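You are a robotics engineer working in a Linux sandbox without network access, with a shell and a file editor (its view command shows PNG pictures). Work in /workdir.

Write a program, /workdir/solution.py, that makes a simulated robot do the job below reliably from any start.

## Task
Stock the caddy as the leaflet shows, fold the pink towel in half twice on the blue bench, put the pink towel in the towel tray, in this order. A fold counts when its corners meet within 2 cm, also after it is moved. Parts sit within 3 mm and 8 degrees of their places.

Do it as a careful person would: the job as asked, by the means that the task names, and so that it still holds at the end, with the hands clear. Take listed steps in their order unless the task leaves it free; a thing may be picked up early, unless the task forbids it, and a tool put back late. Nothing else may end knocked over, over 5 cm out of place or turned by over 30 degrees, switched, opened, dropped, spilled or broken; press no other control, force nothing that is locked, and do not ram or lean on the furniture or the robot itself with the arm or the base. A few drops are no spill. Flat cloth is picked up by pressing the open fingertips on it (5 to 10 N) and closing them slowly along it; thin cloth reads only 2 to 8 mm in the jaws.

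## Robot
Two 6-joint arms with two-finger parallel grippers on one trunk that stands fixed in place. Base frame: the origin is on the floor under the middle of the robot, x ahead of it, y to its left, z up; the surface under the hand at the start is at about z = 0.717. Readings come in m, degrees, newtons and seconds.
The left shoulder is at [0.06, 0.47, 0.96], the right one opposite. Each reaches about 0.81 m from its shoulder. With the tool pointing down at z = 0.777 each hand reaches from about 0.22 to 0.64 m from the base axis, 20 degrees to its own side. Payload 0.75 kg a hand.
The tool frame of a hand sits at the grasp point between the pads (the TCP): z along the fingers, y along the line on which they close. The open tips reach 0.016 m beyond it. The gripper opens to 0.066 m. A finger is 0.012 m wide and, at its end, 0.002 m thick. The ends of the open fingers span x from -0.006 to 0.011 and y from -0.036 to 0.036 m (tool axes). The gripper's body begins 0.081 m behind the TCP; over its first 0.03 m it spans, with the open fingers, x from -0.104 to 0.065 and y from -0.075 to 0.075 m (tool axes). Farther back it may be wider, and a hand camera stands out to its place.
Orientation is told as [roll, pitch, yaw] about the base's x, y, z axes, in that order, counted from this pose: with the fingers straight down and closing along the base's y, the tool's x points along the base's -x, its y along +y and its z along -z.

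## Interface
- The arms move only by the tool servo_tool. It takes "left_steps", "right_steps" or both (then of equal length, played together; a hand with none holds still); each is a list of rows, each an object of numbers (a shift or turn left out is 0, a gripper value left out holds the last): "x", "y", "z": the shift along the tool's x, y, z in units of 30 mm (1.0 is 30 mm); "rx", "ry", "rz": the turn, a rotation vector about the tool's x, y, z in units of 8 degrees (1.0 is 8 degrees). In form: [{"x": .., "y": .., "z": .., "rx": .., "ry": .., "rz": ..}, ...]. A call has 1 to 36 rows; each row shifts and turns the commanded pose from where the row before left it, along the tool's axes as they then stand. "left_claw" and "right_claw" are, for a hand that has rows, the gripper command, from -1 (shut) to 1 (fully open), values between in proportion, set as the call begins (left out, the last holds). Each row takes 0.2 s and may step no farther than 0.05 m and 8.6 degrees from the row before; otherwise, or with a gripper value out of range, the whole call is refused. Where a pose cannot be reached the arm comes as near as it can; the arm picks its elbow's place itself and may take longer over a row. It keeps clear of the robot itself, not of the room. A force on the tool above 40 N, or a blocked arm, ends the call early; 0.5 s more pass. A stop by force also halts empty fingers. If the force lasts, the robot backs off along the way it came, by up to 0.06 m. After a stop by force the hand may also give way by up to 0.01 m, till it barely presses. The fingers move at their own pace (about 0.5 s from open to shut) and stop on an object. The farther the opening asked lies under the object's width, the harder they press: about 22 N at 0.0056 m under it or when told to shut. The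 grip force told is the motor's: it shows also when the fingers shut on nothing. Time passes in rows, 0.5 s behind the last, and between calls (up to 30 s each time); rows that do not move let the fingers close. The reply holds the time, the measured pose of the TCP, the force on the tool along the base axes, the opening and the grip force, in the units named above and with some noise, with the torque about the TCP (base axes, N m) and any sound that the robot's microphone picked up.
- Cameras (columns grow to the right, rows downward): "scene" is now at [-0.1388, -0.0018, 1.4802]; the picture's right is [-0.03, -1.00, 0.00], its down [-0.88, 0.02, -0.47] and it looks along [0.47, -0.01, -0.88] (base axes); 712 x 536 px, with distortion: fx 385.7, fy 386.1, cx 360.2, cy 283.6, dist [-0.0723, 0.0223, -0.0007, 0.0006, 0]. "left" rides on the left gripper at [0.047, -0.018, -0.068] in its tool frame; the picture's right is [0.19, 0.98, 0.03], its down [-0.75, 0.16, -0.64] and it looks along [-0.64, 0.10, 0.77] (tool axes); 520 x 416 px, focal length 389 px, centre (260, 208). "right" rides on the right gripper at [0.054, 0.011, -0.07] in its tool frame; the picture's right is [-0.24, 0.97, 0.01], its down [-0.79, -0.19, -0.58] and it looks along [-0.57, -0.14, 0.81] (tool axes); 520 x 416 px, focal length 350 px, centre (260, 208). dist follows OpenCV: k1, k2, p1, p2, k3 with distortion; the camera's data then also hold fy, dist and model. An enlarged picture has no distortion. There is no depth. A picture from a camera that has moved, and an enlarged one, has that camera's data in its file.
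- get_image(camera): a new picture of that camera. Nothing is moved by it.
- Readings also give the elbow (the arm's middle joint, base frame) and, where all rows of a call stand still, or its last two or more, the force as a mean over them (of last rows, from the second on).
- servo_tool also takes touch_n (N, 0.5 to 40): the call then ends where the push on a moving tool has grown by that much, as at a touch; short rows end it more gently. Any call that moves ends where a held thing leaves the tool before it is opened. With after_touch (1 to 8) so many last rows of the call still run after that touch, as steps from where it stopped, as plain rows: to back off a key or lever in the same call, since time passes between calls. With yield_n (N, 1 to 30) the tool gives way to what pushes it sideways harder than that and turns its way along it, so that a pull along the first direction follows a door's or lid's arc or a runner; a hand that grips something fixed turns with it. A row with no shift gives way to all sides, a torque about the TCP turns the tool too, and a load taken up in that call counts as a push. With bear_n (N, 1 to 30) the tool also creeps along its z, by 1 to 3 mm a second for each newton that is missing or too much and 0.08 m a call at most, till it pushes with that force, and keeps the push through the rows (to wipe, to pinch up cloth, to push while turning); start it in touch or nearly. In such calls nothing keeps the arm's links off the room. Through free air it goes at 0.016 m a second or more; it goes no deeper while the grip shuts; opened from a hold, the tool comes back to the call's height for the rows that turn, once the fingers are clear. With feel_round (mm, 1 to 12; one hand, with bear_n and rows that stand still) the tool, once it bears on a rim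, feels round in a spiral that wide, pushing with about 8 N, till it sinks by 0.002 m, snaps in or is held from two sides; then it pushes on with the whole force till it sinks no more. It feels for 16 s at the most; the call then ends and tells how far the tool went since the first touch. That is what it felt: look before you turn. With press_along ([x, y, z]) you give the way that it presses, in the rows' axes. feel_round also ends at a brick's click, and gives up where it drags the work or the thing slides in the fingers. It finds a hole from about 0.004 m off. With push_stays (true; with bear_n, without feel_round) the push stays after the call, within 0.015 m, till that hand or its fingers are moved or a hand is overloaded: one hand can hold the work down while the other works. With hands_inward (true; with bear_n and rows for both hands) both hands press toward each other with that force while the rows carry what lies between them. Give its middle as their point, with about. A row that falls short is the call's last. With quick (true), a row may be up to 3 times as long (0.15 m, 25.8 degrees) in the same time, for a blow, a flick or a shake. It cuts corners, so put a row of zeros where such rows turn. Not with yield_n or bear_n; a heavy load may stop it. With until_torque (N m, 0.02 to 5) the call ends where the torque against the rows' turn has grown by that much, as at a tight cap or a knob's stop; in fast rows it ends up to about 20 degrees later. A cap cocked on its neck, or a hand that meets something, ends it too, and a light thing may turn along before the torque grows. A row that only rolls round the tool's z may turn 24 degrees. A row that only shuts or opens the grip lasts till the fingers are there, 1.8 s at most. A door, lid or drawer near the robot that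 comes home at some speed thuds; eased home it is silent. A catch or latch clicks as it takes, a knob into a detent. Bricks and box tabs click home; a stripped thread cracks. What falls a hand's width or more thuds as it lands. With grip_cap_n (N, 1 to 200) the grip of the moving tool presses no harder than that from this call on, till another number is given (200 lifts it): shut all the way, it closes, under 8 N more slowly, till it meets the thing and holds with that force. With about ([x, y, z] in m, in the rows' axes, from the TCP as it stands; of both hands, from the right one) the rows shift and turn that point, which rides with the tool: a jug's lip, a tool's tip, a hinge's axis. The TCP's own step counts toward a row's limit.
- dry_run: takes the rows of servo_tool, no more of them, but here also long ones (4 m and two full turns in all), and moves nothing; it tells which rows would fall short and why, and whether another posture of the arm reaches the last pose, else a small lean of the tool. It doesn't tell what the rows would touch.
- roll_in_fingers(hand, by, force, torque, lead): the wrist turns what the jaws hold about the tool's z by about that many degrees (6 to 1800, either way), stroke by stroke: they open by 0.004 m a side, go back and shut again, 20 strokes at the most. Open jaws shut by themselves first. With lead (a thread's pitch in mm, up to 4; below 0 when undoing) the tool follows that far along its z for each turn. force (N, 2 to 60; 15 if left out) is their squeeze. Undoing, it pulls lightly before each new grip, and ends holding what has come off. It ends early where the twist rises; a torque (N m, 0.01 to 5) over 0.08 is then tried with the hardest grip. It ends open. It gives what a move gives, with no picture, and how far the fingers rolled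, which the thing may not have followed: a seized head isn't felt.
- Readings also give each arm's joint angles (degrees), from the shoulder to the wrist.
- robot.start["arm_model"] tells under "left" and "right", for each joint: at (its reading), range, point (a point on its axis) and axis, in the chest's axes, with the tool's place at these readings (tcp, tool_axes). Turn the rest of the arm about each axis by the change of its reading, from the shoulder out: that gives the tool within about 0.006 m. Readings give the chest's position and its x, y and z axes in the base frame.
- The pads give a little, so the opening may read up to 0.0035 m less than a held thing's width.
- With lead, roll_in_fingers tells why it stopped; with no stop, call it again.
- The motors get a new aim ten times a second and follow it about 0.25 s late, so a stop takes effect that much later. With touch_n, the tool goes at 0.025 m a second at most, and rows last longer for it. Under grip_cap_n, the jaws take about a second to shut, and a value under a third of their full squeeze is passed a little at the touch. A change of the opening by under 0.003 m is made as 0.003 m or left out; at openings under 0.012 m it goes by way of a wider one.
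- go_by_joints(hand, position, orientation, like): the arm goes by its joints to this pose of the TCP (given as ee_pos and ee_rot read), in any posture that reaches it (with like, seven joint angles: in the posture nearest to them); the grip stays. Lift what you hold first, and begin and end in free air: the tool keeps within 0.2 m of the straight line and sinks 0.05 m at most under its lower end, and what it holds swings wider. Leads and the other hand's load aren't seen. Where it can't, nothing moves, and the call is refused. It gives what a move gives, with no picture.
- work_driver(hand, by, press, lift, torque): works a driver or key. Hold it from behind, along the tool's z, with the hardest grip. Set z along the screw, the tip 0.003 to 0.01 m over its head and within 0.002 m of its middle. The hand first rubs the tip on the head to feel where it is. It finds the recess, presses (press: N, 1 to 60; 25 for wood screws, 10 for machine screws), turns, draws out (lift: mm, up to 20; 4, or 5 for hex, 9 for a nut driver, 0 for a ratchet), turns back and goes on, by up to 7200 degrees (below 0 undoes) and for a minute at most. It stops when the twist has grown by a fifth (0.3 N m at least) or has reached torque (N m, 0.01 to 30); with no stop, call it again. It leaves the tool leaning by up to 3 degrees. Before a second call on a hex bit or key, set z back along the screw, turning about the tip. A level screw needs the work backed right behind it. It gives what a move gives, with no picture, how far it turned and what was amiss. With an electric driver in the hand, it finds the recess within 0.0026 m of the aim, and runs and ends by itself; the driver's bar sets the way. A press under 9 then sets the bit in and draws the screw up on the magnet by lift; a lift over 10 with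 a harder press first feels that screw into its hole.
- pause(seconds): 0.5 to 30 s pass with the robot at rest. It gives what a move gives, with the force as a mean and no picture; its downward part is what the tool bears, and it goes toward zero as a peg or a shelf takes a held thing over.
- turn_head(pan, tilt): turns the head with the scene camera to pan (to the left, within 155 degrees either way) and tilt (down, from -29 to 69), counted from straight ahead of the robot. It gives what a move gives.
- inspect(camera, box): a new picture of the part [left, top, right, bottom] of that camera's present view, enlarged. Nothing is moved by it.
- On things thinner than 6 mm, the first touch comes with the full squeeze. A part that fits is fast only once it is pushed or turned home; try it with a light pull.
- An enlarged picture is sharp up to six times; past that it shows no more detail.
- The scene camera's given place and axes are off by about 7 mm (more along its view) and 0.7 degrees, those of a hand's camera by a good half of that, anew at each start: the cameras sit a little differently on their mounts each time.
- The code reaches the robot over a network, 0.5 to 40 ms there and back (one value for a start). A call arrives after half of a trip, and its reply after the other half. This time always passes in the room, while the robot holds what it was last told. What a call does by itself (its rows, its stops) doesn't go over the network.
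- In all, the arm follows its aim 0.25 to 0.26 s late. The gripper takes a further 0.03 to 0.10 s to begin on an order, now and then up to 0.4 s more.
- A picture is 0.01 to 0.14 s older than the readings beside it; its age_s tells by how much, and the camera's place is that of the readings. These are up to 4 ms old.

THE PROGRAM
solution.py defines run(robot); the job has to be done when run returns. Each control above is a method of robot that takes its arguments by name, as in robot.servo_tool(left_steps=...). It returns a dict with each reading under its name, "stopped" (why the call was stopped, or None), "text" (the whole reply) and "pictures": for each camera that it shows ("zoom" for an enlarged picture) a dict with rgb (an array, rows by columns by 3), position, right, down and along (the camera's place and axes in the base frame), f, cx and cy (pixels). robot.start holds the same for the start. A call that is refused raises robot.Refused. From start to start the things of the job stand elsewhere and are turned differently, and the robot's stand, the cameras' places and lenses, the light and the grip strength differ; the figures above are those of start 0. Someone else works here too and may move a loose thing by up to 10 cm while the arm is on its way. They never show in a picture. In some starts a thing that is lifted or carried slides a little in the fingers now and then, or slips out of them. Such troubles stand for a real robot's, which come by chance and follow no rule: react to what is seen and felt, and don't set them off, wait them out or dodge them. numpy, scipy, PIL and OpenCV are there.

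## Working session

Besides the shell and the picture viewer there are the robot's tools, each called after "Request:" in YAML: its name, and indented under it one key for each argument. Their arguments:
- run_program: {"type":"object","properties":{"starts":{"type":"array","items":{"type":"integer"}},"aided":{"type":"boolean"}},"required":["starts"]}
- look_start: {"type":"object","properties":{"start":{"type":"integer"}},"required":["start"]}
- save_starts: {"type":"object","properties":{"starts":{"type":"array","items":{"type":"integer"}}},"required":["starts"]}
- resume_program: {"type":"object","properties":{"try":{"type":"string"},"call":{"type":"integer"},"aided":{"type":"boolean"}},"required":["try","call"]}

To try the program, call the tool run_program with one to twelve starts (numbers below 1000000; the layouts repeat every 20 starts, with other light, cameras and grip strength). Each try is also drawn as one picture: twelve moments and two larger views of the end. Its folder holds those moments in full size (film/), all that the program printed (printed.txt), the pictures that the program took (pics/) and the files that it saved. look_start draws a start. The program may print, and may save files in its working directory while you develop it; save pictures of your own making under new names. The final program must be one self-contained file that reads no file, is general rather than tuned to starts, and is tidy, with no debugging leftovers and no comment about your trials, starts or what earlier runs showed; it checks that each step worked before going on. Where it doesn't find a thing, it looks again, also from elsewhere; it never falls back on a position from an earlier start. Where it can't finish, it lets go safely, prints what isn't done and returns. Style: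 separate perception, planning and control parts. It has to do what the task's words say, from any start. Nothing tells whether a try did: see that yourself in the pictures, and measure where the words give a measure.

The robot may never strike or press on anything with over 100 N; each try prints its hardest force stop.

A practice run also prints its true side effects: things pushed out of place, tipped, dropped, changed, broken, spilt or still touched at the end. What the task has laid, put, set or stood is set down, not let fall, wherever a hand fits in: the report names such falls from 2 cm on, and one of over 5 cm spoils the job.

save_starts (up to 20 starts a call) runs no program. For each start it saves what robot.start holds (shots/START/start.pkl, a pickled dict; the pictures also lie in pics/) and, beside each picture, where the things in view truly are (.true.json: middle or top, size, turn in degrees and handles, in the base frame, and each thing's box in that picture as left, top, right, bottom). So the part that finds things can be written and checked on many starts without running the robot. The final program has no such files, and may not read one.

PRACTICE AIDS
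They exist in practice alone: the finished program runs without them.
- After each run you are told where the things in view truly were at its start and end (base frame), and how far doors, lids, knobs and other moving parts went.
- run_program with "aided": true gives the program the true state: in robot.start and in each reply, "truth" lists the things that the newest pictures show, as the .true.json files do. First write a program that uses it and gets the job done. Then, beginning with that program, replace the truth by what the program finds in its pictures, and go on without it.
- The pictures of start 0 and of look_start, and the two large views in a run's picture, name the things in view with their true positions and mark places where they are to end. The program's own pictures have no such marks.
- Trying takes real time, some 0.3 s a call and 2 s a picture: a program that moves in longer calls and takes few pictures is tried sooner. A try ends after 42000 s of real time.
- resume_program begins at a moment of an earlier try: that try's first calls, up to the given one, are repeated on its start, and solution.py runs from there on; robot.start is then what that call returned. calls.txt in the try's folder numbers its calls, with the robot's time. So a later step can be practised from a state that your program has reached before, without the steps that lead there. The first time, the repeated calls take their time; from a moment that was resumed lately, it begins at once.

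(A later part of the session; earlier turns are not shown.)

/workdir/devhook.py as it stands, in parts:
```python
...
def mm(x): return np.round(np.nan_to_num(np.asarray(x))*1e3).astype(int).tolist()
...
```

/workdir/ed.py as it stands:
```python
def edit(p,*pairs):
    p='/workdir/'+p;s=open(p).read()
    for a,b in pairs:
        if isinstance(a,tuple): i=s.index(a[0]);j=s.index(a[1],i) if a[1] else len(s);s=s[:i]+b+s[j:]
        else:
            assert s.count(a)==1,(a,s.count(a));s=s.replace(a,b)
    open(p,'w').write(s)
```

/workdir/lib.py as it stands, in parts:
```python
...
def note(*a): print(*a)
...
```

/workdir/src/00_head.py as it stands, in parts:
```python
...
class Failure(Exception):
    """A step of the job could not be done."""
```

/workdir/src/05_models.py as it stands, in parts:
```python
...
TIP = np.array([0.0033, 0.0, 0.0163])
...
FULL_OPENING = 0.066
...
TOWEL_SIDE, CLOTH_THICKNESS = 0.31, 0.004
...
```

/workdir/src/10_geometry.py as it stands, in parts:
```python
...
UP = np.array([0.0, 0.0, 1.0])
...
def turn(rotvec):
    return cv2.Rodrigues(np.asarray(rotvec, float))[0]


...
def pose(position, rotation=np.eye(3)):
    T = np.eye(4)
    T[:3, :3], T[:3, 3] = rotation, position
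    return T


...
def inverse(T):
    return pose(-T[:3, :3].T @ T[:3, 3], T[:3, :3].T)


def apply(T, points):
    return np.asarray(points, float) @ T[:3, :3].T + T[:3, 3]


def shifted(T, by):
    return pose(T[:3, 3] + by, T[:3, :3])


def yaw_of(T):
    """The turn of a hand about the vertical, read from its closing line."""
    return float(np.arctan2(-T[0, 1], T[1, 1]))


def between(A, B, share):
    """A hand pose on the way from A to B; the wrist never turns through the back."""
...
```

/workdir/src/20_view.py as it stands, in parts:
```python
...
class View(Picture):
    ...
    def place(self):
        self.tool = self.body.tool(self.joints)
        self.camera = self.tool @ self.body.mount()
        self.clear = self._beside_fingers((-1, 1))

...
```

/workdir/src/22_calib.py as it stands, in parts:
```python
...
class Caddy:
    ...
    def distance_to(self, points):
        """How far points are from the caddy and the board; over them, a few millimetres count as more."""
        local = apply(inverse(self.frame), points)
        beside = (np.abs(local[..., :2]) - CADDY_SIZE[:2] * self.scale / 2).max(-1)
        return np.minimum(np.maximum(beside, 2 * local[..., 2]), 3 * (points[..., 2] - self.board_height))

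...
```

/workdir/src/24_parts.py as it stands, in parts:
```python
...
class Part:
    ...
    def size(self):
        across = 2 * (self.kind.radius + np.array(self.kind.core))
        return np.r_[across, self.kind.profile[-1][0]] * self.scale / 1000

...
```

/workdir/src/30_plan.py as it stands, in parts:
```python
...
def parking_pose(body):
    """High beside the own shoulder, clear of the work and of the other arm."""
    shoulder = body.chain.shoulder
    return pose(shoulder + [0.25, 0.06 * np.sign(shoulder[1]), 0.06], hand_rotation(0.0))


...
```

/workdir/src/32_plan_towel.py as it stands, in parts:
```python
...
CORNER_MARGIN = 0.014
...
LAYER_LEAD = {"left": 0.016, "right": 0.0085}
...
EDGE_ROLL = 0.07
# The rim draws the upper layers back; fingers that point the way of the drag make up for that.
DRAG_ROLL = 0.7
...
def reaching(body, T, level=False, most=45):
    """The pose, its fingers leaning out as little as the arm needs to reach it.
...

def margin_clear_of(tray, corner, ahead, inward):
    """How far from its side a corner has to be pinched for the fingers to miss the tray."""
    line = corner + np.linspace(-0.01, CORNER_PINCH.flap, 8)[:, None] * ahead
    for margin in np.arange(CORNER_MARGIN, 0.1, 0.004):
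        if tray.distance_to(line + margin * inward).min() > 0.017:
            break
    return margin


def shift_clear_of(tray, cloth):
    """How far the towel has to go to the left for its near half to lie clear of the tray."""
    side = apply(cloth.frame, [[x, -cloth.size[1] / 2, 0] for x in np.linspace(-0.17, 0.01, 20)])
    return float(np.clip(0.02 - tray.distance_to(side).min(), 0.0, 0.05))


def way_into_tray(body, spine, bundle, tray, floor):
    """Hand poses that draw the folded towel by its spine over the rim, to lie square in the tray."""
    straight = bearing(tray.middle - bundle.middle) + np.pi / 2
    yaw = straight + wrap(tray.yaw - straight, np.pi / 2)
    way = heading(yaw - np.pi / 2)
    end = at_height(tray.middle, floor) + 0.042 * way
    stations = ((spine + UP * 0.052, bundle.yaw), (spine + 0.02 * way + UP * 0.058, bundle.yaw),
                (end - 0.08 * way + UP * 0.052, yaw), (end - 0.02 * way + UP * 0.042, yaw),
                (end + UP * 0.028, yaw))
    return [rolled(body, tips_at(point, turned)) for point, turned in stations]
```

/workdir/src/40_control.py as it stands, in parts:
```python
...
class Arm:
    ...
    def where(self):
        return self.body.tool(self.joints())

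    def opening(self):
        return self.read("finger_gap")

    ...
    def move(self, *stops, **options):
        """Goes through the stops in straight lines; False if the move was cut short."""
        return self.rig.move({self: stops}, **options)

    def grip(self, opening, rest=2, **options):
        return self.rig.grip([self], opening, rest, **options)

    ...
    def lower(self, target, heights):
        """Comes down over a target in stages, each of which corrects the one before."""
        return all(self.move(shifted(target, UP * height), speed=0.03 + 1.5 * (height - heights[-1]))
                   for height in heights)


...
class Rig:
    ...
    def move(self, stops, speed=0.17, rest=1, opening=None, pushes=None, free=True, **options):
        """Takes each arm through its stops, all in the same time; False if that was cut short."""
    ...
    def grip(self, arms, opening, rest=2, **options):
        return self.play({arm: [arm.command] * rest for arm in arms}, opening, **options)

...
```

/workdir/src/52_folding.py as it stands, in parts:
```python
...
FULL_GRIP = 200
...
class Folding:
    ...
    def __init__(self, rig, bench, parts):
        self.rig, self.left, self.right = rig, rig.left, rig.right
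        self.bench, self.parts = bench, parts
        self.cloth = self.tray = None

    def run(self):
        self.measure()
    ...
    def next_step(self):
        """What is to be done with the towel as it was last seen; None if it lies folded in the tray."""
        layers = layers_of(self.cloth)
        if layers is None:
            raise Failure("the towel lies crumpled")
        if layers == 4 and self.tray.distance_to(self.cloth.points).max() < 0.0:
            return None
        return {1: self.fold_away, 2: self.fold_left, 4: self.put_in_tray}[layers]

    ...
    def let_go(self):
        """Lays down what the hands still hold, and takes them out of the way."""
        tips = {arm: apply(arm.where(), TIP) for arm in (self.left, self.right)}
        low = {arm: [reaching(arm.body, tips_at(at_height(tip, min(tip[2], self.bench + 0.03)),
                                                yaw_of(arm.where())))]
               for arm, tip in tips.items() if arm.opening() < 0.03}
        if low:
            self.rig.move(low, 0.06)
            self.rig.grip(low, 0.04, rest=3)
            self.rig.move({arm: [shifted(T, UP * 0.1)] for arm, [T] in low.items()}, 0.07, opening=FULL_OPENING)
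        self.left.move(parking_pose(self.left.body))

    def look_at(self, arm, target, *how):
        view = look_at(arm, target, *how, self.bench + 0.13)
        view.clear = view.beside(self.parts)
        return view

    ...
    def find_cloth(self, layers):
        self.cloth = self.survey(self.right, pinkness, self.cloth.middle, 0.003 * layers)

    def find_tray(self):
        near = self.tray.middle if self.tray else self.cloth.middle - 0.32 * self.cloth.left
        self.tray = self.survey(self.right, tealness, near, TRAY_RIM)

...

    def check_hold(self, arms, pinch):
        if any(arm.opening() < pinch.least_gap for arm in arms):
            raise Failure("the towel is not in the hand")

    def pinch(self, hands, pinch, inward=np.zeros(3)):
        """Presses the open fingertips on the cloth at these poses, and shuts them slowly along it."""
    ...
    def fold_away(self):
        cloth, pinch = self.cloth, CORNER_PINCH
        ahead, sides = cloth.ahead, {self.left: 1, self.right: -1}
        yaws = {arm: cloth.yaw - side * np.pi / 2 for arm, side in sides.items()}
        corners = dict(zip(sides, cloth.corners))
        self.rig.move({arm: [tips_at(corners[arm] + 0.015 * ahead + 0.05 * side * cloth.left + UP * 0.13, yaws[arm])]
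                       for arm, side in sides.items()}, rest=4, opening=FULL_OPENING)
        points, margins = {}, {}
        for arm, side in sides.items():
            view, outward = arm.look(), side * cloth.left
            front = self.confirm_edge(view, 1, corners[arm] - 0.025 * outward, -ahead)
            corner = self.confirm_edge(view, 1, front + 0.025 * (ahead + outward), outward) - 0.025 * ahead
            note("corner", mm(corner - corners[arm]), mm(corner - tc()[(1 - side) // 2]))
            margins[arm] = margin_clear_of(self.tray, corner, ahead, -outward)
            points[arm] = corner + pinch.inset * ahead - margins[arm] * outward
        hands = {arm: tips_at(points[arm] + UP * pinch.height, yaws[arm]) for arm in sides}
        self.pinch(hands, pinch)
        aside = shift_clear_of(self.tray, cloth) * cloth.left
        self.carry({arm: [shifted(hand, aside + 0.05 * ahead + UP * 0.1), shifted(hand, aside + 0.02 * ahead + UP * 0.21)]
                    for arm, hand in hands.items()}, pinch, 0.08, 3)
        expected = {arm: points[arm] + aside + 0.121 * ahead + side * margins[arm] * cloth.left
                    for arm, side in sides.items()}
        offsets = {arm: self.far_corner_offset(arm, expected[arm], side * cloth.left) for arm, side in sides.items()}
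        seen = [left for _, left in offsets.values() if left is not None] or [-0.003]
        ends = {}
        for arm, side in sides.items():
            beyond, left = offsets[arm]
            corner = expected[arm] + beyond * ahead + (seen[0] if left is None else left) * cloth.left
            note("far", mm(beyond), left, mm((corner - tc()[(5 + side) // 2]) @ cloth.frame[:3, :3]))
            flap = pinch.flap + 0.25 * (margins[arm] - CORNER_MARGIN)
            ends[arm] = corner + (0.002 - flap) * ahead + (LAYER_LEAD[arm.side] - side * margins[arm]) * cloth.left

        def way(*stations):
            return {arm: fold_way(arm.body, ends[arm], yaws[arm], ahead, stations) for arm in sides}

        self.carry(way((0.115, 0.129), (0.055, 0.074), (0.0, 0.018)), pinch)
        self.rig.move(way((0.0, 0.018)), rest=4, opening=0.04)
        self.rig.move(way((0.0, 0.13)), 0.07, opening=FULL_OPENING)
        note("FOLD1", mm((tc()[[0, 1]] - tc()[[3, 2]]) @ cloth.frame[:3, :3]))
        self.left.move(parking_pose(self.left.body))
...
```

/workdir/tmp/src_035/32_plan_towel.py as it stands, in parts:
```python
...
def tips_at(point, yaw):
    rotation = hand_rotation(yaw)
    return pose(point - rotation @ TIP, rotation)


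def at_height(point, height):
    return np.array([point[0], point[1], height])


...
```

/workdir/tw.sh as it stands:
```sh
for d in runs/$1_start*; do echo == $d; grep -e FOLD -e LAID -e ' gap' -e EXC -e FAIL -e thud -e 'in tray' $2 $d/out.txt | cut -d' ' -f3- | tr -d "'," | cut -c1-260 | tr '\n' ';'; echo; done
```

```bash
cd /workdir && cp -r src tmp/src_044 && cat > /tmp/e.py <<'E'
from ed import edit
edit('src/32_plan_towel.py',(("def margin_clear_of","def way_into_tray"),'''def right_side(cloth, as_far_as):
    """Points along the open towel's right side, from its near end to this share of its length."""
    return apply(cloth.frame, [[(share - 0.5) * TOWEL_SIDE, -cloth.size[1] / 2, 0]
                               for share in np.linspace(-0.05, as_far_as, 30)])


def room_beside(cloth, tray):
    """The gap between the tray and the open towel's near half, where the fingers have to work."""
    return tray.distance_to(right_side(cloth, 0.53)).min()


def nudge_clear_of(cloth, tray):
    """The least motion of the tray that makes room beside the towel, as far as the tray may be moved."""
    side = right_side(cloth, 1.0)

    def motion(shift, angle):
        return pose(tray.middle - shift * cloth.left, turn(UP * angle)) @ pose(-tray.middle)

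    def merit(how):
        room = tray.distance_to(apply(inverse(motion(*how)), side)).min()
        return min(room, ROOM_WANTED + 0.01) - 0.3 * how[0] - 0.02 * abs(how[1])

    return motion(*max(product(np.linspace(0, MOST_NUDGE, 8), np.linspace(-1, 1, 15) * MOST_NUDGE_TURN),
                       key=merit))


'''),("# The rim draws","""# The gap between towel and tray that the fingers want, and the least at which they can begin.
ROOM_WANTED, LEAST_ROOM = 0.02, 0.008
# A tray that is in the way is nudged aside by so little that it still stands in its place.
MOST_NUDGE, MOST_NUDGE_TURN = 0.035, np.radians(21)
# The rim draws"""))
edit('src/52_folding.py',
("        self.cloth = self.tray = None\n","        self.cloth = self.tray = None\n        self.nudged = False\n"),
("        return {1: self.fold_away","""        if layers == 1 and not self.nudged and room_beside(self.cloth, self.tray) < LEAST_ROOM:
            return self.make_room
        return {1: self.fold_away"""),
("    def check_hold(",'''    def make_room(self):
        """Takes the tray by its right wall and slides it a little away from the towel."""
        arm, tray = self.right, self.tray
        wall = at_height(tray.middle, self.bench + 0.010) - (tray.size[1] / 2 - 0.004) * tray.left
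        hand = reaching(arm.body, tips_at(wall, tray.yaw))
        aside = nudge_clear_of(self.cloth, tray) @ hand
        arm.move(shifted(hand, UP * 0.08), opening=0.04)
        if not arm.lower(hand, (0.03, 0.012, 0.0)):
            raise Failure("the fingers met the tray's rim")
        arm.grip(0.0, rest=5, grip_cap_n=FULL_GRIP)
        note("wall gap", arm.opening(), mm(aside[:3, 3] - hand[:3, 3]), np.degrees(yaw_of(aside) - yaw_of(hand)), mm(room_beside(self.cloth, tray)))
        if arm.opening() < 0.001:
            raise Failure("the tray is not in the hand")
        self.nudged = True
        arm.move(*(between(hand, aside, share) for share in np.linspace(0.1, 1, 10)), speed=0.03, free=False)
        arm.grip(0.04, rest=3)
        arm.move(shifted(aside, UP * 0.08), speed=0.08)
        arm.grip(FULL_OPENING)
        self.find_tray()
        self.find_cloth(1)
        note("room gap", mm(room_beside(self.cloth, self.tray)))

    def check_hold('''),
("        points, margins = {}, {}\n","        points = {}\n"),
("""            margins[arm] = margin_clear_of(self.tray, corner, ahead, -outward)
            points[arm] = corner + pinch.inset * ahead - margins[arm] * outward
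""","""            points[arm] = corner + pinch.inset * ahead - CORNER_MARGIN * outward
"""),
("aside = shift_clear_of(self.tray, cloth) * cloth.left","aside = np.clip(ROOM_WANTED - room_beside(cloth, self.tray), 0.0, 0.03) * cloth.left"),
("side * margins[arm] * cloth.left\n","side * CORNER_MARGIN * cloth.left\n"),
("""            flap = pinch.flap + 0.25 * (margins[arm] - CORNER_MARGIN)
            ends[arm] = corner + (0.002 - flap) * ahead + (LAYER_LEAD[arm.side] - side * margins[arm]) * cloth.left
""","""            ends[arm] = (corner + (0.002 - pinch.flap) * ahead
                         + (LAYER_LEAD[arm.side] - side * CORNER_MARGIN) * cloth.left)
"""),
(('        tips = {arm: apply(arm.where(), TIP) for arm in (self.left, self.right)}','    def look_at'),'''        low = {arm: [shifted(arm.where(), UP * min(self.bench + 0.03 - apply(arm.where(), TIP)[2], 0.0))]
               for arm in (self.left, self.right) if arm.opening() < 0.06}
        if low:
            self.rig.move(low, 0.06)
            self.rig.grip(low, 0.04, rest=3)
            self.rig.move({arm: [shifted(T, UP * 0.1)] for arm, [T] in low.items()}, 0.07, opening=FULL_OPENING)
        self.left.move(parking_pose(self.left.body))

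'''))
E
PYTHONPATH=. python3 /tmp/e.py; ./build.sh ex12.py; cat src/50_task.py
```

```text
# ======================================================================
# The job
# ======================================================================

# Distance, yaw, lean and roll of the looks at the caddy that calibrate the left arm.
CALIBRATION_LOOKS = ((0.40, 0, 10, 0), (0.30, -70, 0, 0), (0.27, -40, -18, 0), (0.30, 0, -8, -18),
                     (0.24, 0, 0, 0), (0.27, 80, -8, 0), (0.33, 35, 10, 10))
# The same for looks at the board, each after its target in the caddy's frame.
CADDY_LOOK = (0.0, 0.0, 0.27, -10, -8, 0)
BOARD_LOOKS = ((-0.17, 0.0, 0.40, 0, -22, 0), (-0.22, 0.06, 0.33, 0, -25, 6),
               (-0.22, -0.06, 0.33, 0, -25, -6), (-0.14, 0.0, 0.34, -40, 0, 0))
FURTHER_LOOKS = ((-0.2, 0.06, 0.33, 60, -5, 0), (0.03, 0.0, 0.33, 70, -10, 0),
                 (-0.05, -0.18, 0.33, -20, -20, 0), (-0.2, -0.18, 0.33, -60, -20, 0))
PART_GRIP = 18
MOST_LIKE_SETBACKS = 4
# Where a part is tried, relative to the middle of its hole.
ENTRY_TRIES = (*np.zeros((3, 3)), *(0.0018 * circle(4)), *(0.003 * circle(6)))


def look_at(arm, target, distance, yaw, lean, roll, lowest):
    """Takes the camera to a view of the target, the hand no lower than this, and looks."""
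    T = viewpoint(arm.body, target, distance, yaw, lean, roll)
    T[2, 3] = max(T[2, 3], lowest)
    arm.move(within_reach(arm.body, T), rest=4)
    return arm.look()


def search_caddy(arm, view, height, scale=1.0):
    """A view that shows the caddy, this one or another, and the caddy as it is seen there."""
    lookouts = [pose([0.33, y, height + 0.3], hand_rotation(0.0, np.radians(lean)))
                for lean in (-5, -25) for y in (0.32, 0.2, 0.44, 0.0)]
    while True:
        caddy = find_caddy(view, height, scale)
        if caddy:
            return view, caddy
        if not lookouts:
            raise Failure("the caddy was not found")
        arm.move(within_reach(arm.body, lookouts.pop(0)), rest=4)
        view = arm.look()


class Stocking:
    """Fills the caddy with one arm."""

    def __init__(self, arm):
        self.arm, self.body = arm, arm.body
        self.caddy, self.loose, self.filled = None, [], []
        # The part in the hand (tool frame), and where its foot last was.
        self.held, self.last_foot = None, np.zeros(3)

    def seated(self, but=None):
        return [self.caddy.part_in(hole) for hole in without(self.filled, but)]

    def parts(self):
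        return self.loose + self.seated()

    def clear_height(self):
        """Above the tops of all parts."""
        tops = [part.hull()[:, 2].max() for part in (self.caddy.part_in(HOLES[0]), *self.loose)]
        return max(tops) + 0.014

    def stands_on_board(self, part):
        return part.tilt < 0.07 and abs(part.foot[2] - self.caddy.board_height) < 0.005

    def measure(self):
        """Finds the caddy and the parts, and calibrates the arm on them."""
        arm, height = self.arm, TOLD_BENCH_HEIGHT + 0.03
        for farther in (0.0, 0.03, -0.02):
            view, caddy = search_caddy(arm, arm.look(), height)
            arm.balance = arm.balance * board_balance(view, caddy)
            middle = view.on_level(view.project(caddy.frame[:3, 3]), height)
            views = [look_at(arm, middle, distance + farther, *angles, height + 0.12)
                     for distance, *angles in CALIBRATION_LOOKS]
            found = [(v, v.project(seen.point(RING_CENTRES)))
                     for v in (view, *views) if (seen := find_caddy(v, height))]
            if len(found) < 6:
                continue
            self.caddy, miss = calibrate_on_caddy(self.body, views, found, caddy)
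            note("calib", len(found), miss, np.degrees(self.body.errors[:6]), self.body.errors[6:] * 1e3, self.caddy.scale, self.caddy.frame[:3, 3] * 1e3)
            if miss < 2.0:
                board_views = self.survey()
                self.caddy, miss = calibrate_on_caddy(self.body, views + board_views, found, self.caddy,
                                                      list(filter(self.stands_on_board, self.loose)))
                note("calib", len(found), miss, np.degrees(self.body.errors[:6]), self.body.errors[6:] * 1e3, self.caddy.scale, self.caddy.frame[:3, 3] * 1e3)
                KEEP['left'] = self.body.errors; KEEP['caddy'] = (self.caddy.frame, self.caddy.scale); KEEP['left_balance'] = arm.balance
                return self.read_board(board_views)
            self.body.errors = np.zeros(12)
        raise Failure("the caddy could not be measured")

    def find_caddy_again(self):
        """After somebody has moved it."""
        caddy = self.caddy
        for distance in (0.42, 0.28):
            view = look_at(self.arm, caddy.point([0.03, 0, 0]), distance, 0, -10, 0,
                           self.clear_height() + 0.09)
            view, seen = search_caddy(self.arm, view, caddy.top, caddy.scale)
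            middle = view.on_level(view.project(seen.frame[:3, 3]), caddy.top)
            caddy = levelled(Caddy(pose(middle, seen.frame[:3, :3]), caddy.scale))
        return caddy

    def look(self, x, y, distance, turned, lean, roll):
        yaw = np.degrees(bearing(self.caddy.frame[:3, 0])) + turned
        return look_at(self.arm, apply(self.caddy.frame, [x, y, 0]), distance, yaw, lean, roll,
                       self.clear_height() + 0.04)

    def survey(self):
        """Sees anew where the caddy and all parts are; returns the views of the board."""
        close = self.look(*CADDY_LOOK)
        self.caddy = track_caddy(close, self.caddy, self.seated(), self.loose) or self.find_caddy_again()
        views = []
        for looks in (BOARD_LOOKS, FURTHER_LOOKS):
            views += [self.look(*how) for how in looks]
            self.read_board([close, *views])
            if len(self.parts()) == len(HOLES):
                break
        return views

    def read_board(self, views):
        self.filled = [hole for hole in HOLES if seat_evidence(views, self.caddy, hole, self.seated(hole))
                       > (0.45 if hole in self.filled else 0.72)]
        wanted = [KINDS[hole[0]] for hole in HOLES if hole not in self.filled]
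        self.loose = find_parts(views, self.caddy, wanted, self.seated())
        note("BOARD", len(self.filled), len(self.loose), [(p.kind.colour, round(np.degrees(p.tilt)), mm(p.middle)) for p in self.loose if not self.stands_on_board(p)])

    def over(self, T):
        """The pose, lifted until the whole hand is clear of the parts' tops."""
        lowest = apply(T, hand_points(self.body, FULL_OPENING))[:, 2].min()
        return shifted(T, UP * max(0.0, self.clear_height() - lowest))

    def run(self):
        self.measure()
        self.fill()

    def fill(self):
        setbacks = Counter()
        while holes := self.open_holes():
            try:
                self.work_on(holes)
                if not self.open_holes():
                    self.check_all()
                if self.open_holes() == holes:
                    setbacks["a fallen part could not be stood up"] += 0.5
            except Failure as failure:
                note("FAIL", failure)
                setbacks[str(failure)] += 1
                self.let_go()
                self.survey()
            for reason, count in setbacks.items():
                if count > MOST_LIKE_SETBACKS:
                    raise Failure(reason)

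    def undone(self):
        return (f"{len(HOLES) - len(self.filled)} parts are not in the caddy, "
                "the towel is not folded and not in the tray")

    def open_holes(self):
        """The empty holes of the leaflet's first step that has any."""
        steps = ([hole for hole in HOLES if KINDS[hole[0]] in step and hole not in self.filled]
                 for step in LEAFLET_STEPS)
        return next(filter(None, steps), [])

    def work_on(self, holes):
        """Fills one of these holes or, if a part for them has fallen over, rights that."""
        due = [part for part in self.loose if any(part.kind.colour == hole[0] for hole in holes)]
        strays = [part for part in due if not self.stands_on_board(part)]
        if strays:
            due = [self.examine(strays[0])]
            if due[0].tilt >= UPRIGHT:
                return self.set_right(due[0])
        if not due:
            raise Failure("a part was not found")
        others = [part for part in self.parts() if part not in due]
        self.seat(*plan_step(self.body, self.caddy, holes, due, others)[1:])

    def examine(self, part):
        """Looks at a stray part from close by, from both of its ends and from a side."""
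        natural = bearing(part.middle - self.body.chain.shoulder)
        turns = np.clip(wrap(bearing(part.frame[:3, 2]) - natural + np.array([0, np.pi])), -2.2, 2.2)
        views = [look_at(self.arm, part.middle, 0.23, np.degrees(natural + turned), 0, 0, self.clear_height() + 0.03)
                 for turned in np.linspace(*turns, 3)]
        self.loose.remove(part)
        fit = fit_either_way(part, views, self.parts(), self.last_foot)
        if fit.share < 0.45:
            raise Failure(f"the {part.kind.name} is not where it was")
        self.loose.append(fit.part)
        return fit.part

    def set_right(self, part):
        self.loose.remove(part)
        plan = plan_righting(self.body, part, self.caddy, self.parts())
        self.take(part, plan)
        self.put_down(plan.goal)

    def seat(self, part, hole):
        self.loose.remove(part)
        part = self.approach(part, plan_seating(self.body, part, self.caddy, hole, self.parts()))
        plan = plan_seating(self.body, part, self.caddy, hole, self.parts())
        self.take(part, plan)
        in_caddy = inverse(self.caddy.frame) @ plan.goal
        self.carry(plan.goal)
        self.aim(in_caddy)
        self.enter(self.caddy.frame @ in_caddy)
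        self.set_down(self.caddy.frame @ in_caddy)
        self.check_seat(hole)

    def approach(self, part, plan):
        """The part as it is seen from close by."""
        hand = tips_at(part.middle, 0.0) if plan.take is None else plan.take
        self.arm.move(self.over(drawn_back(hand)), rest=3, opening=FULL_OPENING)
        fit = fit_part(part, [self.arm.look()], standing_freedom(part.kind), self.parts())
        note(part.kind.name, "hover", fit.agreeing, fit.sought, (fit.part.foot - part.foot) * 1e3)
        if fit.share < 0.4:
            raise Failure(f"the {part.kind.name} is not where it was")
        return fit.part

    def take(self, part, plan):
        arm, hand = self.arm, plan.take
        if plan.merit < -0.012:
            raise Failure(f"the fingers cannot get at the {part.kind.name}")
        note("PLAN", part.kind.colour, mm(plan.merit), [np.degrees([yaw_of(T), np.arcsin(T[:3, 2] @ heading(yaw_of(T)))]).round() for T in (hand, plan.goal @ inverse(part.frame) @ hand)], round(np.degrees(part.tilt)), round(np.degrees(part.at(plan.goal).tilt)))
        by_way = [self.over(plumb(hand))] if part.tilt >= UPRIGHT else []
        arm.move(*by_way, self.over(hand), opening=opening_for(part, hand, TAKING_PLAY))
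        over = part.hull()[:, 2].max() + 0.005 - apply(hand, TIP)[2]
        if not arm.lower(hand, (over + 0.012, over, 0.007, 0.0)) or arm.miss(hand, TIP)[1] > 0.007:
            raise Failure(f"the fingers did not get round the {part.kind.name}")
        note("at grasp", np.array(arm.miss(hand, TIP)) * 1e3)
        arm.grip(0.0, rest=4, grip_cap_n=PART_GRIP)
        self.held = centred(part.at(inverse(arm.where()) @ part.frame))
        self.check_hold()

    def holds(self):
        return self.held is not None and -0.005 < self.arm.opening() - self.held.width(np.eye(4)) < 0.003

    def check_hold(self):
        self.last_foot = apply(self.arm.where(), self.held.foot)
        if not self.holds():
            raise Failure(f"the {self.held.kind.name} is not in the hand")

    def see_in_hand(self):
        self.check_hold()
        view = self.arm.look()
        self.held = fit_held_part(self.held, view, self.parts())
        return view

    def has_entered(self):
        """Whether the held part is in its hole, rather than pushed back through the fingers."""
        view = self.arm.look()
        held = fit_held_part(replace(self.held, seated=True), view, self.parts())
        return max(apply(view.tool, [held.foot, self.held.foot])[:, 2]) < self.caddy.top - 0.004

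    def hand_for(self, goal, above=0.0):
        """The hand's pose with the held part in this frame, or so far above it."""
        return shifted(goal @ inverse(self.held.frame), UP * above)

    def carry(self, goal):
        way = carry_way(self.body, self.held, self.arm.where(), self.hand_for(goal), self.caddy, self.parts())
        for piece in (way[:1], *np.array_split(way[1:], len(way) // 6)):
            whole = self.arm.move(*piece, speed=0.08)
            note("way", np.array(self.arm.miss(piece[-1], self.held.foot)) * 1e3)
            self.check_hold()
            if not whole:
                raise Failure(f"the {self.held.kind.name} met something on its way")

    def aim(self, in_caddy):
        """Sees, from over the hole, how the part sits in the hand and where exactly the caddy is."""
        over = self.hand_for(self.caddy.frame @ in_caddy, HOLE_DEPTH * self.caddy.scale + 0.026)
        self.arm.move(over, speed=0.05, rest=3)
        view = self.see_in_hand()
        caddy = track_caddy(view, self.caddy, self.seated(),
                            [self.held.at(view.tool @ self.held.frame), *self.loose])
        if caddy is None:
            raise Failure("the caddy is not where it was")
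        self.caddy = caddy

    def enter(self, goal):
        """Brings the part's foot into the mouth of its hole; on the rim, lifts and tries again."""
        arm, depth = self.arm, HOLE_DEPTH * self.caddy.scale
        for aside in ENTRY_TRIES:
            arm.lower(shifted(self.hand_for(goal, depth), aside), (0.013,))
            self.see_in_hand()
            rim = shifted(self.hand_for(goal, depth), aside)
            arm.lower(rim, (0.004,))
            for _ in range(3):
                self.check_hold()
                short = arm.press(shifted(rim, -0.007 * UP), self.held.foot)
                note("entering", (apply(arm.where(), self.held.foot) - apply(rim, self.held.foot)) * 1e3, arm.read("force"))
                if short < 0.003:
                    break
            if self.has_entered():
                return
            arm.move(shifted(arm.where(), 0.022 * UP), speed=0.05)
        raise Failure(f"the {self.held.kind.name} does not go into its hole")

    def set_down(self, goal):
        """Lowers the part until it stands, and leaves it."""
        arm, held, home = self.arm, self.held, self.hand_for(goal)
        for _ in range(4):
            short = arm.press(shifted(home, -0.002 * UP), held.foot)
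            note("home", (apply(arm.where(), held.foot) - apply(home, held.foot)) * 1e3, arm.read("force"))
            if short < 0.004 or not self.holds():
                break
        self.held, self.last_foot = None, goal[:3, 3]
        arm.grip(opening_for(held, np.eye(4), RELEASE_PLAY), rest=3)
        arm.move(shifted(home, UP * 0.012), speed=0.04)
        arm.move(self.over(home), speed=0.08)

    def put_down(self, goal):
        """Brings the held part to a place on the board."""
        self.carry(goal)
        self.see_in_hand()
        self.arm.lower(self.hand_for(goal), (0.005,))
        self.loose.append(self.held.at(goal))
        self.set_down(goal)
        self.straighten()

    def straighten(self):
        self.arm.move(self.over(within_reach(self.body, plumb(self.arm.where()))), opening=FULL_OPENING)

    def check_seat(self, hole):
        self.arm.move(drawn_back(self.arm.where()), rest=4, opening=FULL_OPENING)
        if seat_evidence([self.arm.look()], self.caddy, hole, self.parts()) < 0.65:
            raise Failure(f"the {KINDS[hole[0]].name} does not sit in its hole")
        self.filled.append(hole)

    def check_all(self):
        view = self.look(*CADDY_LOOK)
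        if any(seat_evidence([view], self.caddy, hole, self.seated(hole)) < 0.5 for hole in HOLES):
            raise Failure("a part no longer sits in its hole")

    def let_go(self):
        """Sets down what the hand still holds, and lifts the hand clear."""
        arm = self.arm
        if self.holds():
            part = self.held.at(arm.where() @ self.held.frame)
            with suppress(Failure):
                self.put_down(part.resting_at(free_spots(part, self.caddy, self.parts(), 1)[0]).frame)
        self.held = None
        arm.grip(arm.opening() + 0.008)
        arm.move(shifted(self.over(arm.where()), 0.02 * UP), speed=0.08)
        self.straighten()
```

Request:
run_program:
  starts: [19,39,2,9,29]
  aided: true

```text
start 19: the program ran to its end; ended at 288 s after 168 calls; force stops 0; side effects: none; picture: runs/045_start19/film.png
truly, at the start (base frame, m): mouthwash beaker middle [0.439, 0.272, 0.769], turned -86.0 degrees; polish tub middle [0.357, 0.426, 0.755], turned -86.0 degrees; brushing timer middle [0.423, 0.332, 0.768], turned -26.0 degrees; microbrush tube middle [0.427, 0.421, 0.766], turned -171.0 degrees; mixing pot middle [0.295, 0.433, 0.753], turned -43.0 degrees; mixing pot middle [0.28, 0.393, 0.753], turned 55.0 degrees; varnish bottle middle [0.369, 0.385, 0.764], turned -30.0 degrees; varnish bottle middle [0.368, 0.267, 0.764], turned -86.0 degrees; floss dispenser middle [0.295, 0.326, 0.757], turned 139.0 degrees; pink towel middle [0.483, 0.021, 0.732], its own corners [[0.317, 0.167, 0.731], [0.347, -0.133, 0.737], [0.638, -0.121, 0.731], [0.62, 0.181, 0.731]], 100% lying open; blue bench top [0.607, 0.025, 0.728], turned -86.0 degrees; towel tray top [0.454, -0.232, 0.732], turned -107.0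 degrees; hygiene set-up board middle [0.439, 0.349, 0.732], turned -86.0 degrees; towel tray middle [0.454, -0.232, 0.738], turned -107.0 degrees; hygiene caddy middle [0.552, 0.357, 0.747], turned -86.0 degrees
truly, at the end (base frame, m): mouthwash beaker middle [0.439, 0.272, 0.769], turned -86.0 degrees; polish tub middle [0.357, 0.426, 0.755], turned -86.0 degrees; brushing timer middle [0.423, 0.332, 0.768], turned -26.0 degrees; microbrush tube middle [0.427, 0.421, 0.766], turned -171.0 degrees; mixing pot middle [0.295, 0.433, 0.753], turned -43.0 degrees; mixing pot middle [0.28, 0.393, 0.753], turned 55.0 degrees; varnish bottle middle [0.369, 0.385, 0.764], turned -30.0 degrees; varnish bottle middle [0.368, 0.267, 0.764], turned -86.0 degrees; floss dispenser middle [0.295, 0.326, 0.757], turned 139.0 degrees; pink towel middle [0.462, -0.26, 0.744], its own corners [[0.533, -0.191, 0.74], [0.533, -0.187, 0.746], [0.535, -0.201, 0.752], [0.527, -0.192, 0.735]], 26% lying open; blue bench top [0.607, 0.025, 0.728], turned -86.0 degrees; towel tray top [0.459, -0.264, 0.732], turned -89.0 degrees; towel tray middle [0.459, -0.264, 0.738], turned -89.0 degrees; hygiene set-up board middle [0.439, 0.349, 0.732], turned -86.0 degrees; hygiene caddy middle [0.552, 0.357, 0.747], turned -86.0 degrees

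start 39: the program ran to its end; ended at 288 s after 164 calls; force stops 0; side effects: none; picture: runs/045_start39/film.png
truly, at the start (base frame, m): mouthwash beaker middle [0.439, 0.272, 0.769], turned -86.0 degrees; polish tub middle [0.357, 0.426, 0.755], turned -86.0 degrees; brushing timer middle [0.423, 0.332, 0.768], turned -26.0 degrees; microbrush tube middle [0.427, 0.421, 0.766], turned -171.0 degrees; mixing pot middle [0.295, 0.433, 0.753], turned -43.0 degrees; mixing pot middle [0.28, 0.393, 0.753], turned 55.0 degrees; varnish bottle middle [0.369, 0.385, 0.764], turned -30.0 degrees; varnish bottle middle [0.368, 0.267, 0.764], turned -86.0 degrees; floss dispenser middle [0.295, 0.326, 0.757], turned 139.0 degrees; pink towel middle [0.483, 0.021, 0.732], its own corners [[0.317, 0.167, 0.731], [0.347, -0.133, 0.737], [0.638, -0.121, 0.731], [0.62, 0.181, 0.731]], 100% lying open; blue bench top [0.607, 0.025, 0.728], turned -86.0 degrees; towel tray top [0.454, -0.232, 0.732], turned -107.0 degrees; hygiene set-up board middle [0.439, 0.349, 0.732], turned -86.0 degrees; hygiene caddy middle [0.552, 0.357, 0.747], turned -86.0 degrees; towel tray middle [0.454, -0.232, 0.738], turned -107.0 degrees
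truly, at the end (base frame, m): mouthwash beaker middle [0.439, 0.272, 0.769], turned -86.0 degrees; polish tub middle [0.357, 0.426, 0.755], turned -86.0 degrees; brushing timer middle [0.423, 0.332, 0.768], turned -26.0 degrees; microbrush tube middle [0.427, 0.421, 0.766], turned -171.0 degrees; mixing pot middle [0.295, 0.433, 0.753], turned -43.0 degrees; mixing pot middle [0.28, 0.393, 0.753], turned 55.0 degrees; varnish bottle middle [0.369, 0.385, 0.764], turned -30.0 degrees; varnish bottle middle [0.368, 0.267, 0.764], turned -86.0 degrees; floss dispenser middle [0.295, 0.326, 0.757], turned 139.0 degrees; pink towel middle [0.463, -0.263, 0.744], its own corners [[0.534, -0.197, 0.74], [0.543, -0.198, 0.745], [0.545, -0.211, 0.752], [0.535, -0.202, 0.735]], 28% lying open; blue bench top [0.607, 0.025, 0.728], turned -86.0 degrees; towel tray top [0.454, -0.265, 0.732], turned -89.0 degrees; towel tray middle [0.454, -0.265, 0.738], turned -89.0 degrees; hygiene set-up board middle [0.439, 0.349, 0.732], turned -86.0 degrees; hygiene caddy middle [0.552, 0.357, 0.747], turned -86.0 degrees

start 2: the program ran to its end; ended at 331 s after 195 calls; force stops 0; side effects: none; picture: runs/045_start2/film.png
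truly, at the start (base frame, m): mouthwash beaker middle [0.462, 0.171, 0.756], turned -81.0 degrees; polish tub middle [0.42, 0.311, 0.741], turned -125.0 degrees; brushing timer middle [0.359, 0.335, 0.755], turned -26.0 degrees; microbrush tube middle [0.331, 0.201, 0.752], turned 96.0 degrees; mixing pot middle [0.278, 0.26, 0.738], turned 50.0 degrees; mixing pot middle [0.325, 0.126, 0.738], turned -14.0 degrees; varnish bottle middle [0.403, 0.24, 0.75], turned 178.0 degrees; varnish bottle middle [0.442, 0.253, 0.75], turned -169.0 degrees; floss dispenser middle [0.273, 0.335, 0.743], turned 2.0 degrees; pink towel middle [0.527, -0.074, 0.714], its own corners [[0.349, 0.058, 0.714], [0.394, -0.241, 0.715], [0.694, -0.202, 0.714], [0.65, 0.097, 0.714]], 100% lying open; blue bench top [0.651, -0.059, 0.712], turned -81.0 degrees; towel tray top [0.549, -0.36, 0.716], turned -98.0 degrees; hygiene set-up board middle [0.455, 0.249, 0.716], turned -81.0 degrees; hygiene caddy middle [0.573, 0.267, 0.732], turned -81.0 degrees
truly, at the end (base frame, m): mouthwash beaker middle [0.462, 0.171, 0.756], turned -81.0 degrees; polish tub middle [0.42, 0.311, 0.741], turned -125.0 degrees; brushing timer middle [0.359, 0.335, 0.755], turned -26.0 degrees; microbrush tube middle [0.331, 0.201, 0.752], turned 96.0 degrees; mixing pot middle [0.278, 0.26, 0.738], turned 50.0 degrees; mixing pot middle [0.325, 0.126, 0.738], turned -14.0 degrees; varnish bottle middle [0.403, 0.24, 0.75], turned 178.0 degrees; varnish bottle middle [0.442, 0.253, 0.75], turned -169.0 degrees; floss dispenser middle [0.273, 0.335, 0.743], turned 2.0 degrees; pink towel middle [0.551, -0.379, 0.73], its own corners [[0.623, -0.319, 0.724], [0.616, -0.301, 0.727], [0.621, -0.319, 0.736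], [0.623, -0.319, 0.718]], 24% lying open; blue bench top [0.651, -0.059, 0.712], turned -81.0 degrees; towel tray top [0.551, -0.372, 0.716], turned -84.0 degrees; towel tray middle [0.551, -0.372, 0.722], turned -84.0 degrees; hygiene set-up board middle [0.455, 0.249, 0.716], turned -81.0 degrees

start 9: the program ran to its end; ended at 286 s after 164 calls; force stops 0; side effects: none; picture: runs/045_start9/film.png
truly, at the start (base frame, m): mouthwash beaker middle [0.441, 0.334, 0.757], turned -88.0 degrees; polish tub middle [0.425, 0.525, 0.743], turned 96.0 degrees; brushing timer middle [0.366, 0.446, 0.756], turned 172.0 degrees; microbrush tube middle [0.452, 0.445, 0.753], turned 159.0 degrees; mixing pot middle [0.277, 0.51, 0.74], turned -166.0 degrees; mixing pot middle [0.316, 0.305, 0.74], turned -60.0 degrees; varnish bottle middle [0.355, 0.507, 0.751], turned 94.0 degrees; varnish bottle middle [0.366, 0.331, 0.751], turned -88.0 degrees; floss dispenser middle [0.283, 0.402, 0.745], turned 162.0 degrees; pink towel middle [0.477, 0.089, 0.718], its own corners [[0.315, 0.241, 0.718], [0.325, -0.061, 0.719], [0.629, -0.058, 0.718], [0.619, 0.245, 0.718]], 100% lying open; blue bench top [0.601, 0.089, 0.715], turned -88.0 degrees; towel tray top [0.489, -0.211, 0.719], turned -110.0 degrees; hygiene set-up board middle [0.443, 0.418, 0.719], turned -88.0 degrees; towel tray middle [0.489, -0.211, 0.726], turned -110.0 degrees; hygiene caddy middle [0.561, 0.422, 0.734], turned -88.0 degrees
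truly, at the end (base frame, m): mouthwash beaker middle [0.441, 0.334, 0.757], turned -88.0 degrees; polish tub middle [0.425, 0.525, 0.743], turned 96.0 degrees; brushing timer middle [0.366, 0.446, 0.756], turned 172.0 degrees; microbrush tube middle [0.452, 0.445, 0.753], turned 159.0 degrees; mixing pot middle [0.277, 0.51, 0.74], turned -166.0 degrees; mixing pot middle [0.316, 0.305, 0.74], turned -60.0 degrees; varnish bottle middle [0.355, 0.507, 0.751], turned 94.0 degrees; varnish bottle middle [0.366, 0.331, 0.751], turned -88.0 degrees; floss dispenser middle [0.283, 0.402, 0.745], turned 162.0 degrees; pink towel middle [0.47, -0.209, 0.732], its own corners [[0.525, -0.135, 0.727], [0.517, -0.118, 0.729], [0.523, -0.136, 0.739], [0.53, -0.138, 0.722]], 26% lying open; blue bench top [0.601, 0.089, 0.715], turned -88.0 degrees; towel tray top [0.49, -0.212, 0.719], turned -93.0 degrees; towel tray middle [0.49, -0.212, 0.726], turned -93.0 degrees; hygiene set-up board middle [0.443, 0.418, 0.719], turned -88.0 degrees; hygiene caddy middle [0.561, 0.422, 0.734], turned -88.0 degrees

start 29: the program ran to its end; ended at 286 s after 167 calls; force stops 0; side effects: none; picture: runs/045_start29/film.png
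truly, at the start (base frame, m): mouthwash beaker middle [0.441, 0.334, 0.757], turned -88.0 degrees; polish tub middle [0.426, 0.525, 0.743], turned 96.0 degrees; brushing timer middle [0.366, 0.446, 0.756], turned 171.0 degrees; microbrush tube middle [0.453, 0.445, 0.753], turned 159.0 degrees; mixing pot middle [0.277, 0.51, 0.74], turned -166.0 degrees; mixing pot middle [0.316, 0.305, 0.74], turned -60.0 degrees; varnish bottle middle [0.355, 0.507, 0.751], turned 94.0 degrees; varnish bottle middle [0.366, 0.331, 0.751], turned -88.0 degrees; floss dispenser middle [0.283, 0.402, 0.745], turned 162.0 degrees; pink towel middle [0.477, 0.089, 0.718], its own corners [[0.315, 0.241, 0.718], [0.325, -0.061, 0.719], [0.629, -0.058, 0.718], [0.619, 0.245, 0.718]], 100% lying open; blue bench top [0.601, 0.089, 0.715], turned -88.0 degrees; hygiene set-up board middle [0.443, 0.418, 0.719], turned -88.0 degrees; towel tray middle [0.489, -0.211, 0.726], turned -110.0 degrees; hygiene caddy middle [0.561, 0.422, 0.734], turned -88.0 degrees
truly, at the end (base frame, m): mouthwash beaker middle [0.441, 0.334, 0.757], turned -88.0 degrees; polish tub middle [0.426, 0.525, 0.743], turned 96.0 degrees; brushing timer middle [0.366, 0.446, 0.756], turned 171.0 degrees; microbrush tube middle [0.453, 0.445, 0.753], turned 159.0 degrees; mixing pot middle [0.277, 0.51, 0.74], turned -166.0 degrees; mixing pot middle [0.316, 0.305, 0.74], turned -60.0 degrees; varnish bottle middle [0.355, 0.507, 0.751], turned 94.0 degrees; varnish bottle middle [0.366, 0.331, 0.751], turned -88.0 degrees; floss dispenser middle [0.283, 0.402, 0.745], turned 162.0 degrees; pink towel middle [0.477, -0.218, 0.732], its own corners [[0.545, -0.152, 0.728], [0.541, -0.143, 0.733], [0.54,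 -0.155, 0.74], [0.549, -0.151, 0.722]], 25% lying open; blue bench top [0.601, 0.089, 0.715], turned -88.0 degrees; towel tray top [0.491, -0.216, 0.719], turned -93.0 degrees; towel tray middle [0.491, -0.216, 0.726], turned -93.0 degrees; hygiene set-up board middle [0.443, 0.418, 0.719], turned -88.0 degrees; hygiene caddy middle [0.561, 0.422, 0.734], turned -88.0 degrees
```

```bash
cd /workdir; bash tw.sh 045
```

```text
== runs/045_start19
wall gap 0.0022 [34 -39 0] 18 -32;room gap 17;gap [0.0042 0.0042];FOLD1 [[3 10 6] [2 11 8]];gap [0.0123];FOLD2 (x [4 2 3] y [6 9 -6] xy 15 3d 18);gap [0.0083];LAID (x [6 6 8] y [1 5 -9] xy 14 3d 21);in tray [2 3 -3] -29;
== runs/045_start2
wall gap 0.0024 [31 -15 0] 15 -7;room gap 27;gap [0.0041 0.0037];FOLD1 [[-2 10 5] [3 12 8]];gap [0.006];FOLD2 (x [0 -8 -4] y [10 22 -4] xy 26 3d 27);gap [0.007];FAIL the towel is not in the hand;gap [0.0088];LAID (x [0 -5 -2] y [0 19 0] xy 19 3d 21);in tray [3 -16 -3] -21;
== runs/045_start29
wall gap 0.0025 [34 -11 0] 18 -1;room gap 30;gap [0.0043 0.0039];FOLD1 [[-4 10 7] [5 13 5]];gap [0.0122];FOLD2 (x [-1 -2 -7] y [10 16 5] xy 16 3d 19);gap [0.0092];LAID (x [-4 -9 -8] y [-1 7 -5] xy 12 3d 21);in tray [-14 -8 -3] -21;
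== runs/045_start39
wall gap 0.0021 [34 -39 0] 18 -31;room gap 17;gap [0.0042 0.0055];FOLD1 [[-5 16 7] [1 23 12]];gap [0.0065];FOLD2 (x [-5 0 2] y [16 14 6] xy 17 3d 19);gap [0.0091];LAID (x [-1 8 10] y [5 4 -9] xy 18 3d 22);in tray [8 0 -3] -14;
== runs/045_start9
wall gap 0.0025 [34 -11 0] 18 -2;room gap 25;gap [0.0045 0.0041];FOLD1 [[0 12 3] [7 13 5]];gap [0.0071];FOLD2 (x [0 0 -2] y [12 23 1] xy 23 3d 25);gap [0.0106];LAID (x [-5 -15 -7] y [2 18 1] xy 24 3d 25);in tray [-18 -4 -3] -2;
```

```bash
cd /workdir; cat an26.py an28.py; python3 an28.py 045_start2 045_start9 045_start29 045_start39 | cut -c1-200
```

```text
import sys,re;from lib import *
for r in sys.argv[1:]:
    d='runs/'+r;rig,V,caddy,L=load(d);out=open(d+'/out.txt').read()
    n=lambda key:int(re.findall(r'\[(\d+) \d+s\] '+key,out)[-1])
    a,b=n('end '),n('FOLD2');gap=re.findall(r'gap \[(\S+)\]',out[:out.rindex('FOLD2')])[-1]
    print(r,gap,re.findall(r'\] end (.*)',out)[-1])
    row=[];ref=None
    for i in range(a-1,b):
        name,k,rep=L['calls'][i]
        t=[t for t in rep.get('truth') or [] if t['name']=='pink towel']
        if not t or 'right_ee_pos' not in rep: continue
        rig.state=rep;c=np.array(t[0]['own_corners']);T=rig.right.where()
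        if ref is None:
            t0=[t for t in L['start']['truth'] if t['name']=='pink towel'][0];c0=np.array(t0['own_corners']);Y=unit((c0[3]-c0[2])*[1,1,0]);X=np.cross(Y,UP);ref=c[3];M=np.array([X,Y,UP]).T
        f=lambda p:'%d,%d,%d'%tuple(np.round((p-ref)@M*1e3))
        if i>=b-5: print('   ',i+1,'tip',f(apply(T,TIP)),'| ob',f(c[3]),'ib',f(c[0]),'it',f(c[1]),'ot',f(c[2]))
import sys,re;from lib import *
for r in sys.argv[1:]:
    d='runs/'+r;rig,V,caddy,L=load(d);out=open(d+'/out.txt').read()
    t0=[t for t in L['start']['truth'] if t['name']=='pink towel'][0];c0=np.array(t0['own_corners']);Y=unit((c0[3]-c0[2])*[1,1,0]);M=np.array([np.cross(Y,UP),Y,UP]).T
    o=out[out.index('FOLD1'):out.rindex('FOLD2')]
    for b,gap in re.findall(r'\[(\d+) \d+s\] gap \[(\S+)\]',o):
        b=int(b);ref=None;row=[]
        for i in range(b-6,b):
            name,k,rep=L['calls'][i];t=[t for t in rep.get('truth') or [] if t['name']=='pink towel']
            rig.state=rep;c=np.array(t[0]['own_corners']);T=apply(rig.right.where(),TIP)
            if ref is None: ref=c[2];T0=at_height(T,L['keep']['bench'])
            f=lambda p:'%d,%d'%tuple(np.round(p@M*1e3)[1:])
            if i!=b-5: row.append('t%s F%.0f,%.0f o%s i%s'%(f(T-T0),*(np.array(rep['right_force'])@M)[1:],f(c[2]-ref),f(c[1]-ref)))
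        print(r[9:],gap,' | '.join(row))
2 0.006 t0,2 F0,10 o0,0 i11,7 | t4,1 F-3,13 o-8,0 i4,10 | t9,2 F-1,7 o-7,0 i5,13 | t9,2 F-1,5 o-5,1 i6,17 | t19,22 F0,-2 o2,24 i13,36
9 0.0071 t0,2 F-4,9 o0,0 i14,5 | t8,2 F-5,11 o-5,0 i9,10 | t13,2 F-7,11 o-3,0 i9,20 | t15,3 F-3,9 o0,0 i10,22 | t19,19 F-0,-2 o2,7 i12,31
29 0.0122 t0,2 F-1,12 o0,0 i13,5 | t8,2 F-6,12 o-5,0 i7,6 | t13,2 F-5,14 o-2,0 i9,14 | t14,2 F-4,13 o-2,0 i10,16 | t21,19 F2,-3 o3,18 i13,26
39 0.0065 t0,3 F-1,11 o0,0 i23,11 | t6,3 F-4,11 o-5,0 i15,13 | t10,3 F-6,13 o2,18 i21,28 | t11,3 F-4,12 o0,12 i20,27 | t18,19 F-0,-1 o7,26 i30,47
```

```bash
cd /workdir && python3 an26.py 045_start2 045_start9 045_start39 | cut -c1-200
```

```text
045_start2 0.006 [-3, 7] [0, 0] [78, 131, 1]
    126 tip -66,-37,36 | ob 0,0,0 ib 0,10,5 it -2,-43,67 ot -21,-79,41
    127 tip -66,-36,27 | ob 0,0,0 ib 0,10,4 it -5,-26,61 ot -18,-74,33
    128 tip -67,-22,27 | ob 0,0,0 ib 0,9,4 it -10,7,47 ot -5,-8,35
    129 tip -64,-8,26 | ob 0,0,0 ib 0,10,5 it -7,22,8 ot -5,-3,17
    130 tip -62,34,120 | ob 0,0,0 ib 0,10,5 it -7,22,8 ot -5,-3,17
045_start9 0.0071 [-1, 10] [1, 2] [75, 130, 2]
    129 tip -60,-37,34 | ob 0,0,0 ib 1,11,4 it -11,-70,52 ot -31,-80,24
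    130 tip -60,-35,28 | ob 0,0,0 ib 1,11,4 it -9,-65,47 ot -30,-80,23
    131 tip -59,-24,26 | ob 0,0,0 ib 1,11,5 it -2,3,43 ot -17,-53,51
    132 tip -56,-9,28 | ob 1,7,0 ib 3,18,4 it 2,30,9 ot -1,7,17
    133 tip -59,31,116 | ob -1,40,0 ib 0,52,4 it 0,63,9 ot -3,41,17
045_start39 0.0065 [-6, 10] [3, -1] [84, 132, 6]
    129 tip -70,-41,27 | ob 0,0,0 ib -4,16,4 it -8,-28,69 ot -15,-73,44
    130 tip -70,-36,22 | ob 0,0,0 ib -4,16,2 it -7,-23,64 ot -16,-69,41
    131 tip -71,-23,21 | ob 0,0,0 ib -4,16,3 it -2,9,31 ot 1,-1,38
    132 tip -70,-10,21 | ob 0,0,0 ib -4,16,3 it 1,14,10 ot 2,6,17
    133 tip -68,30,117 | ob 0,0,0 ib -4,16,3 it 1,14,10 ot 2,6,17
```

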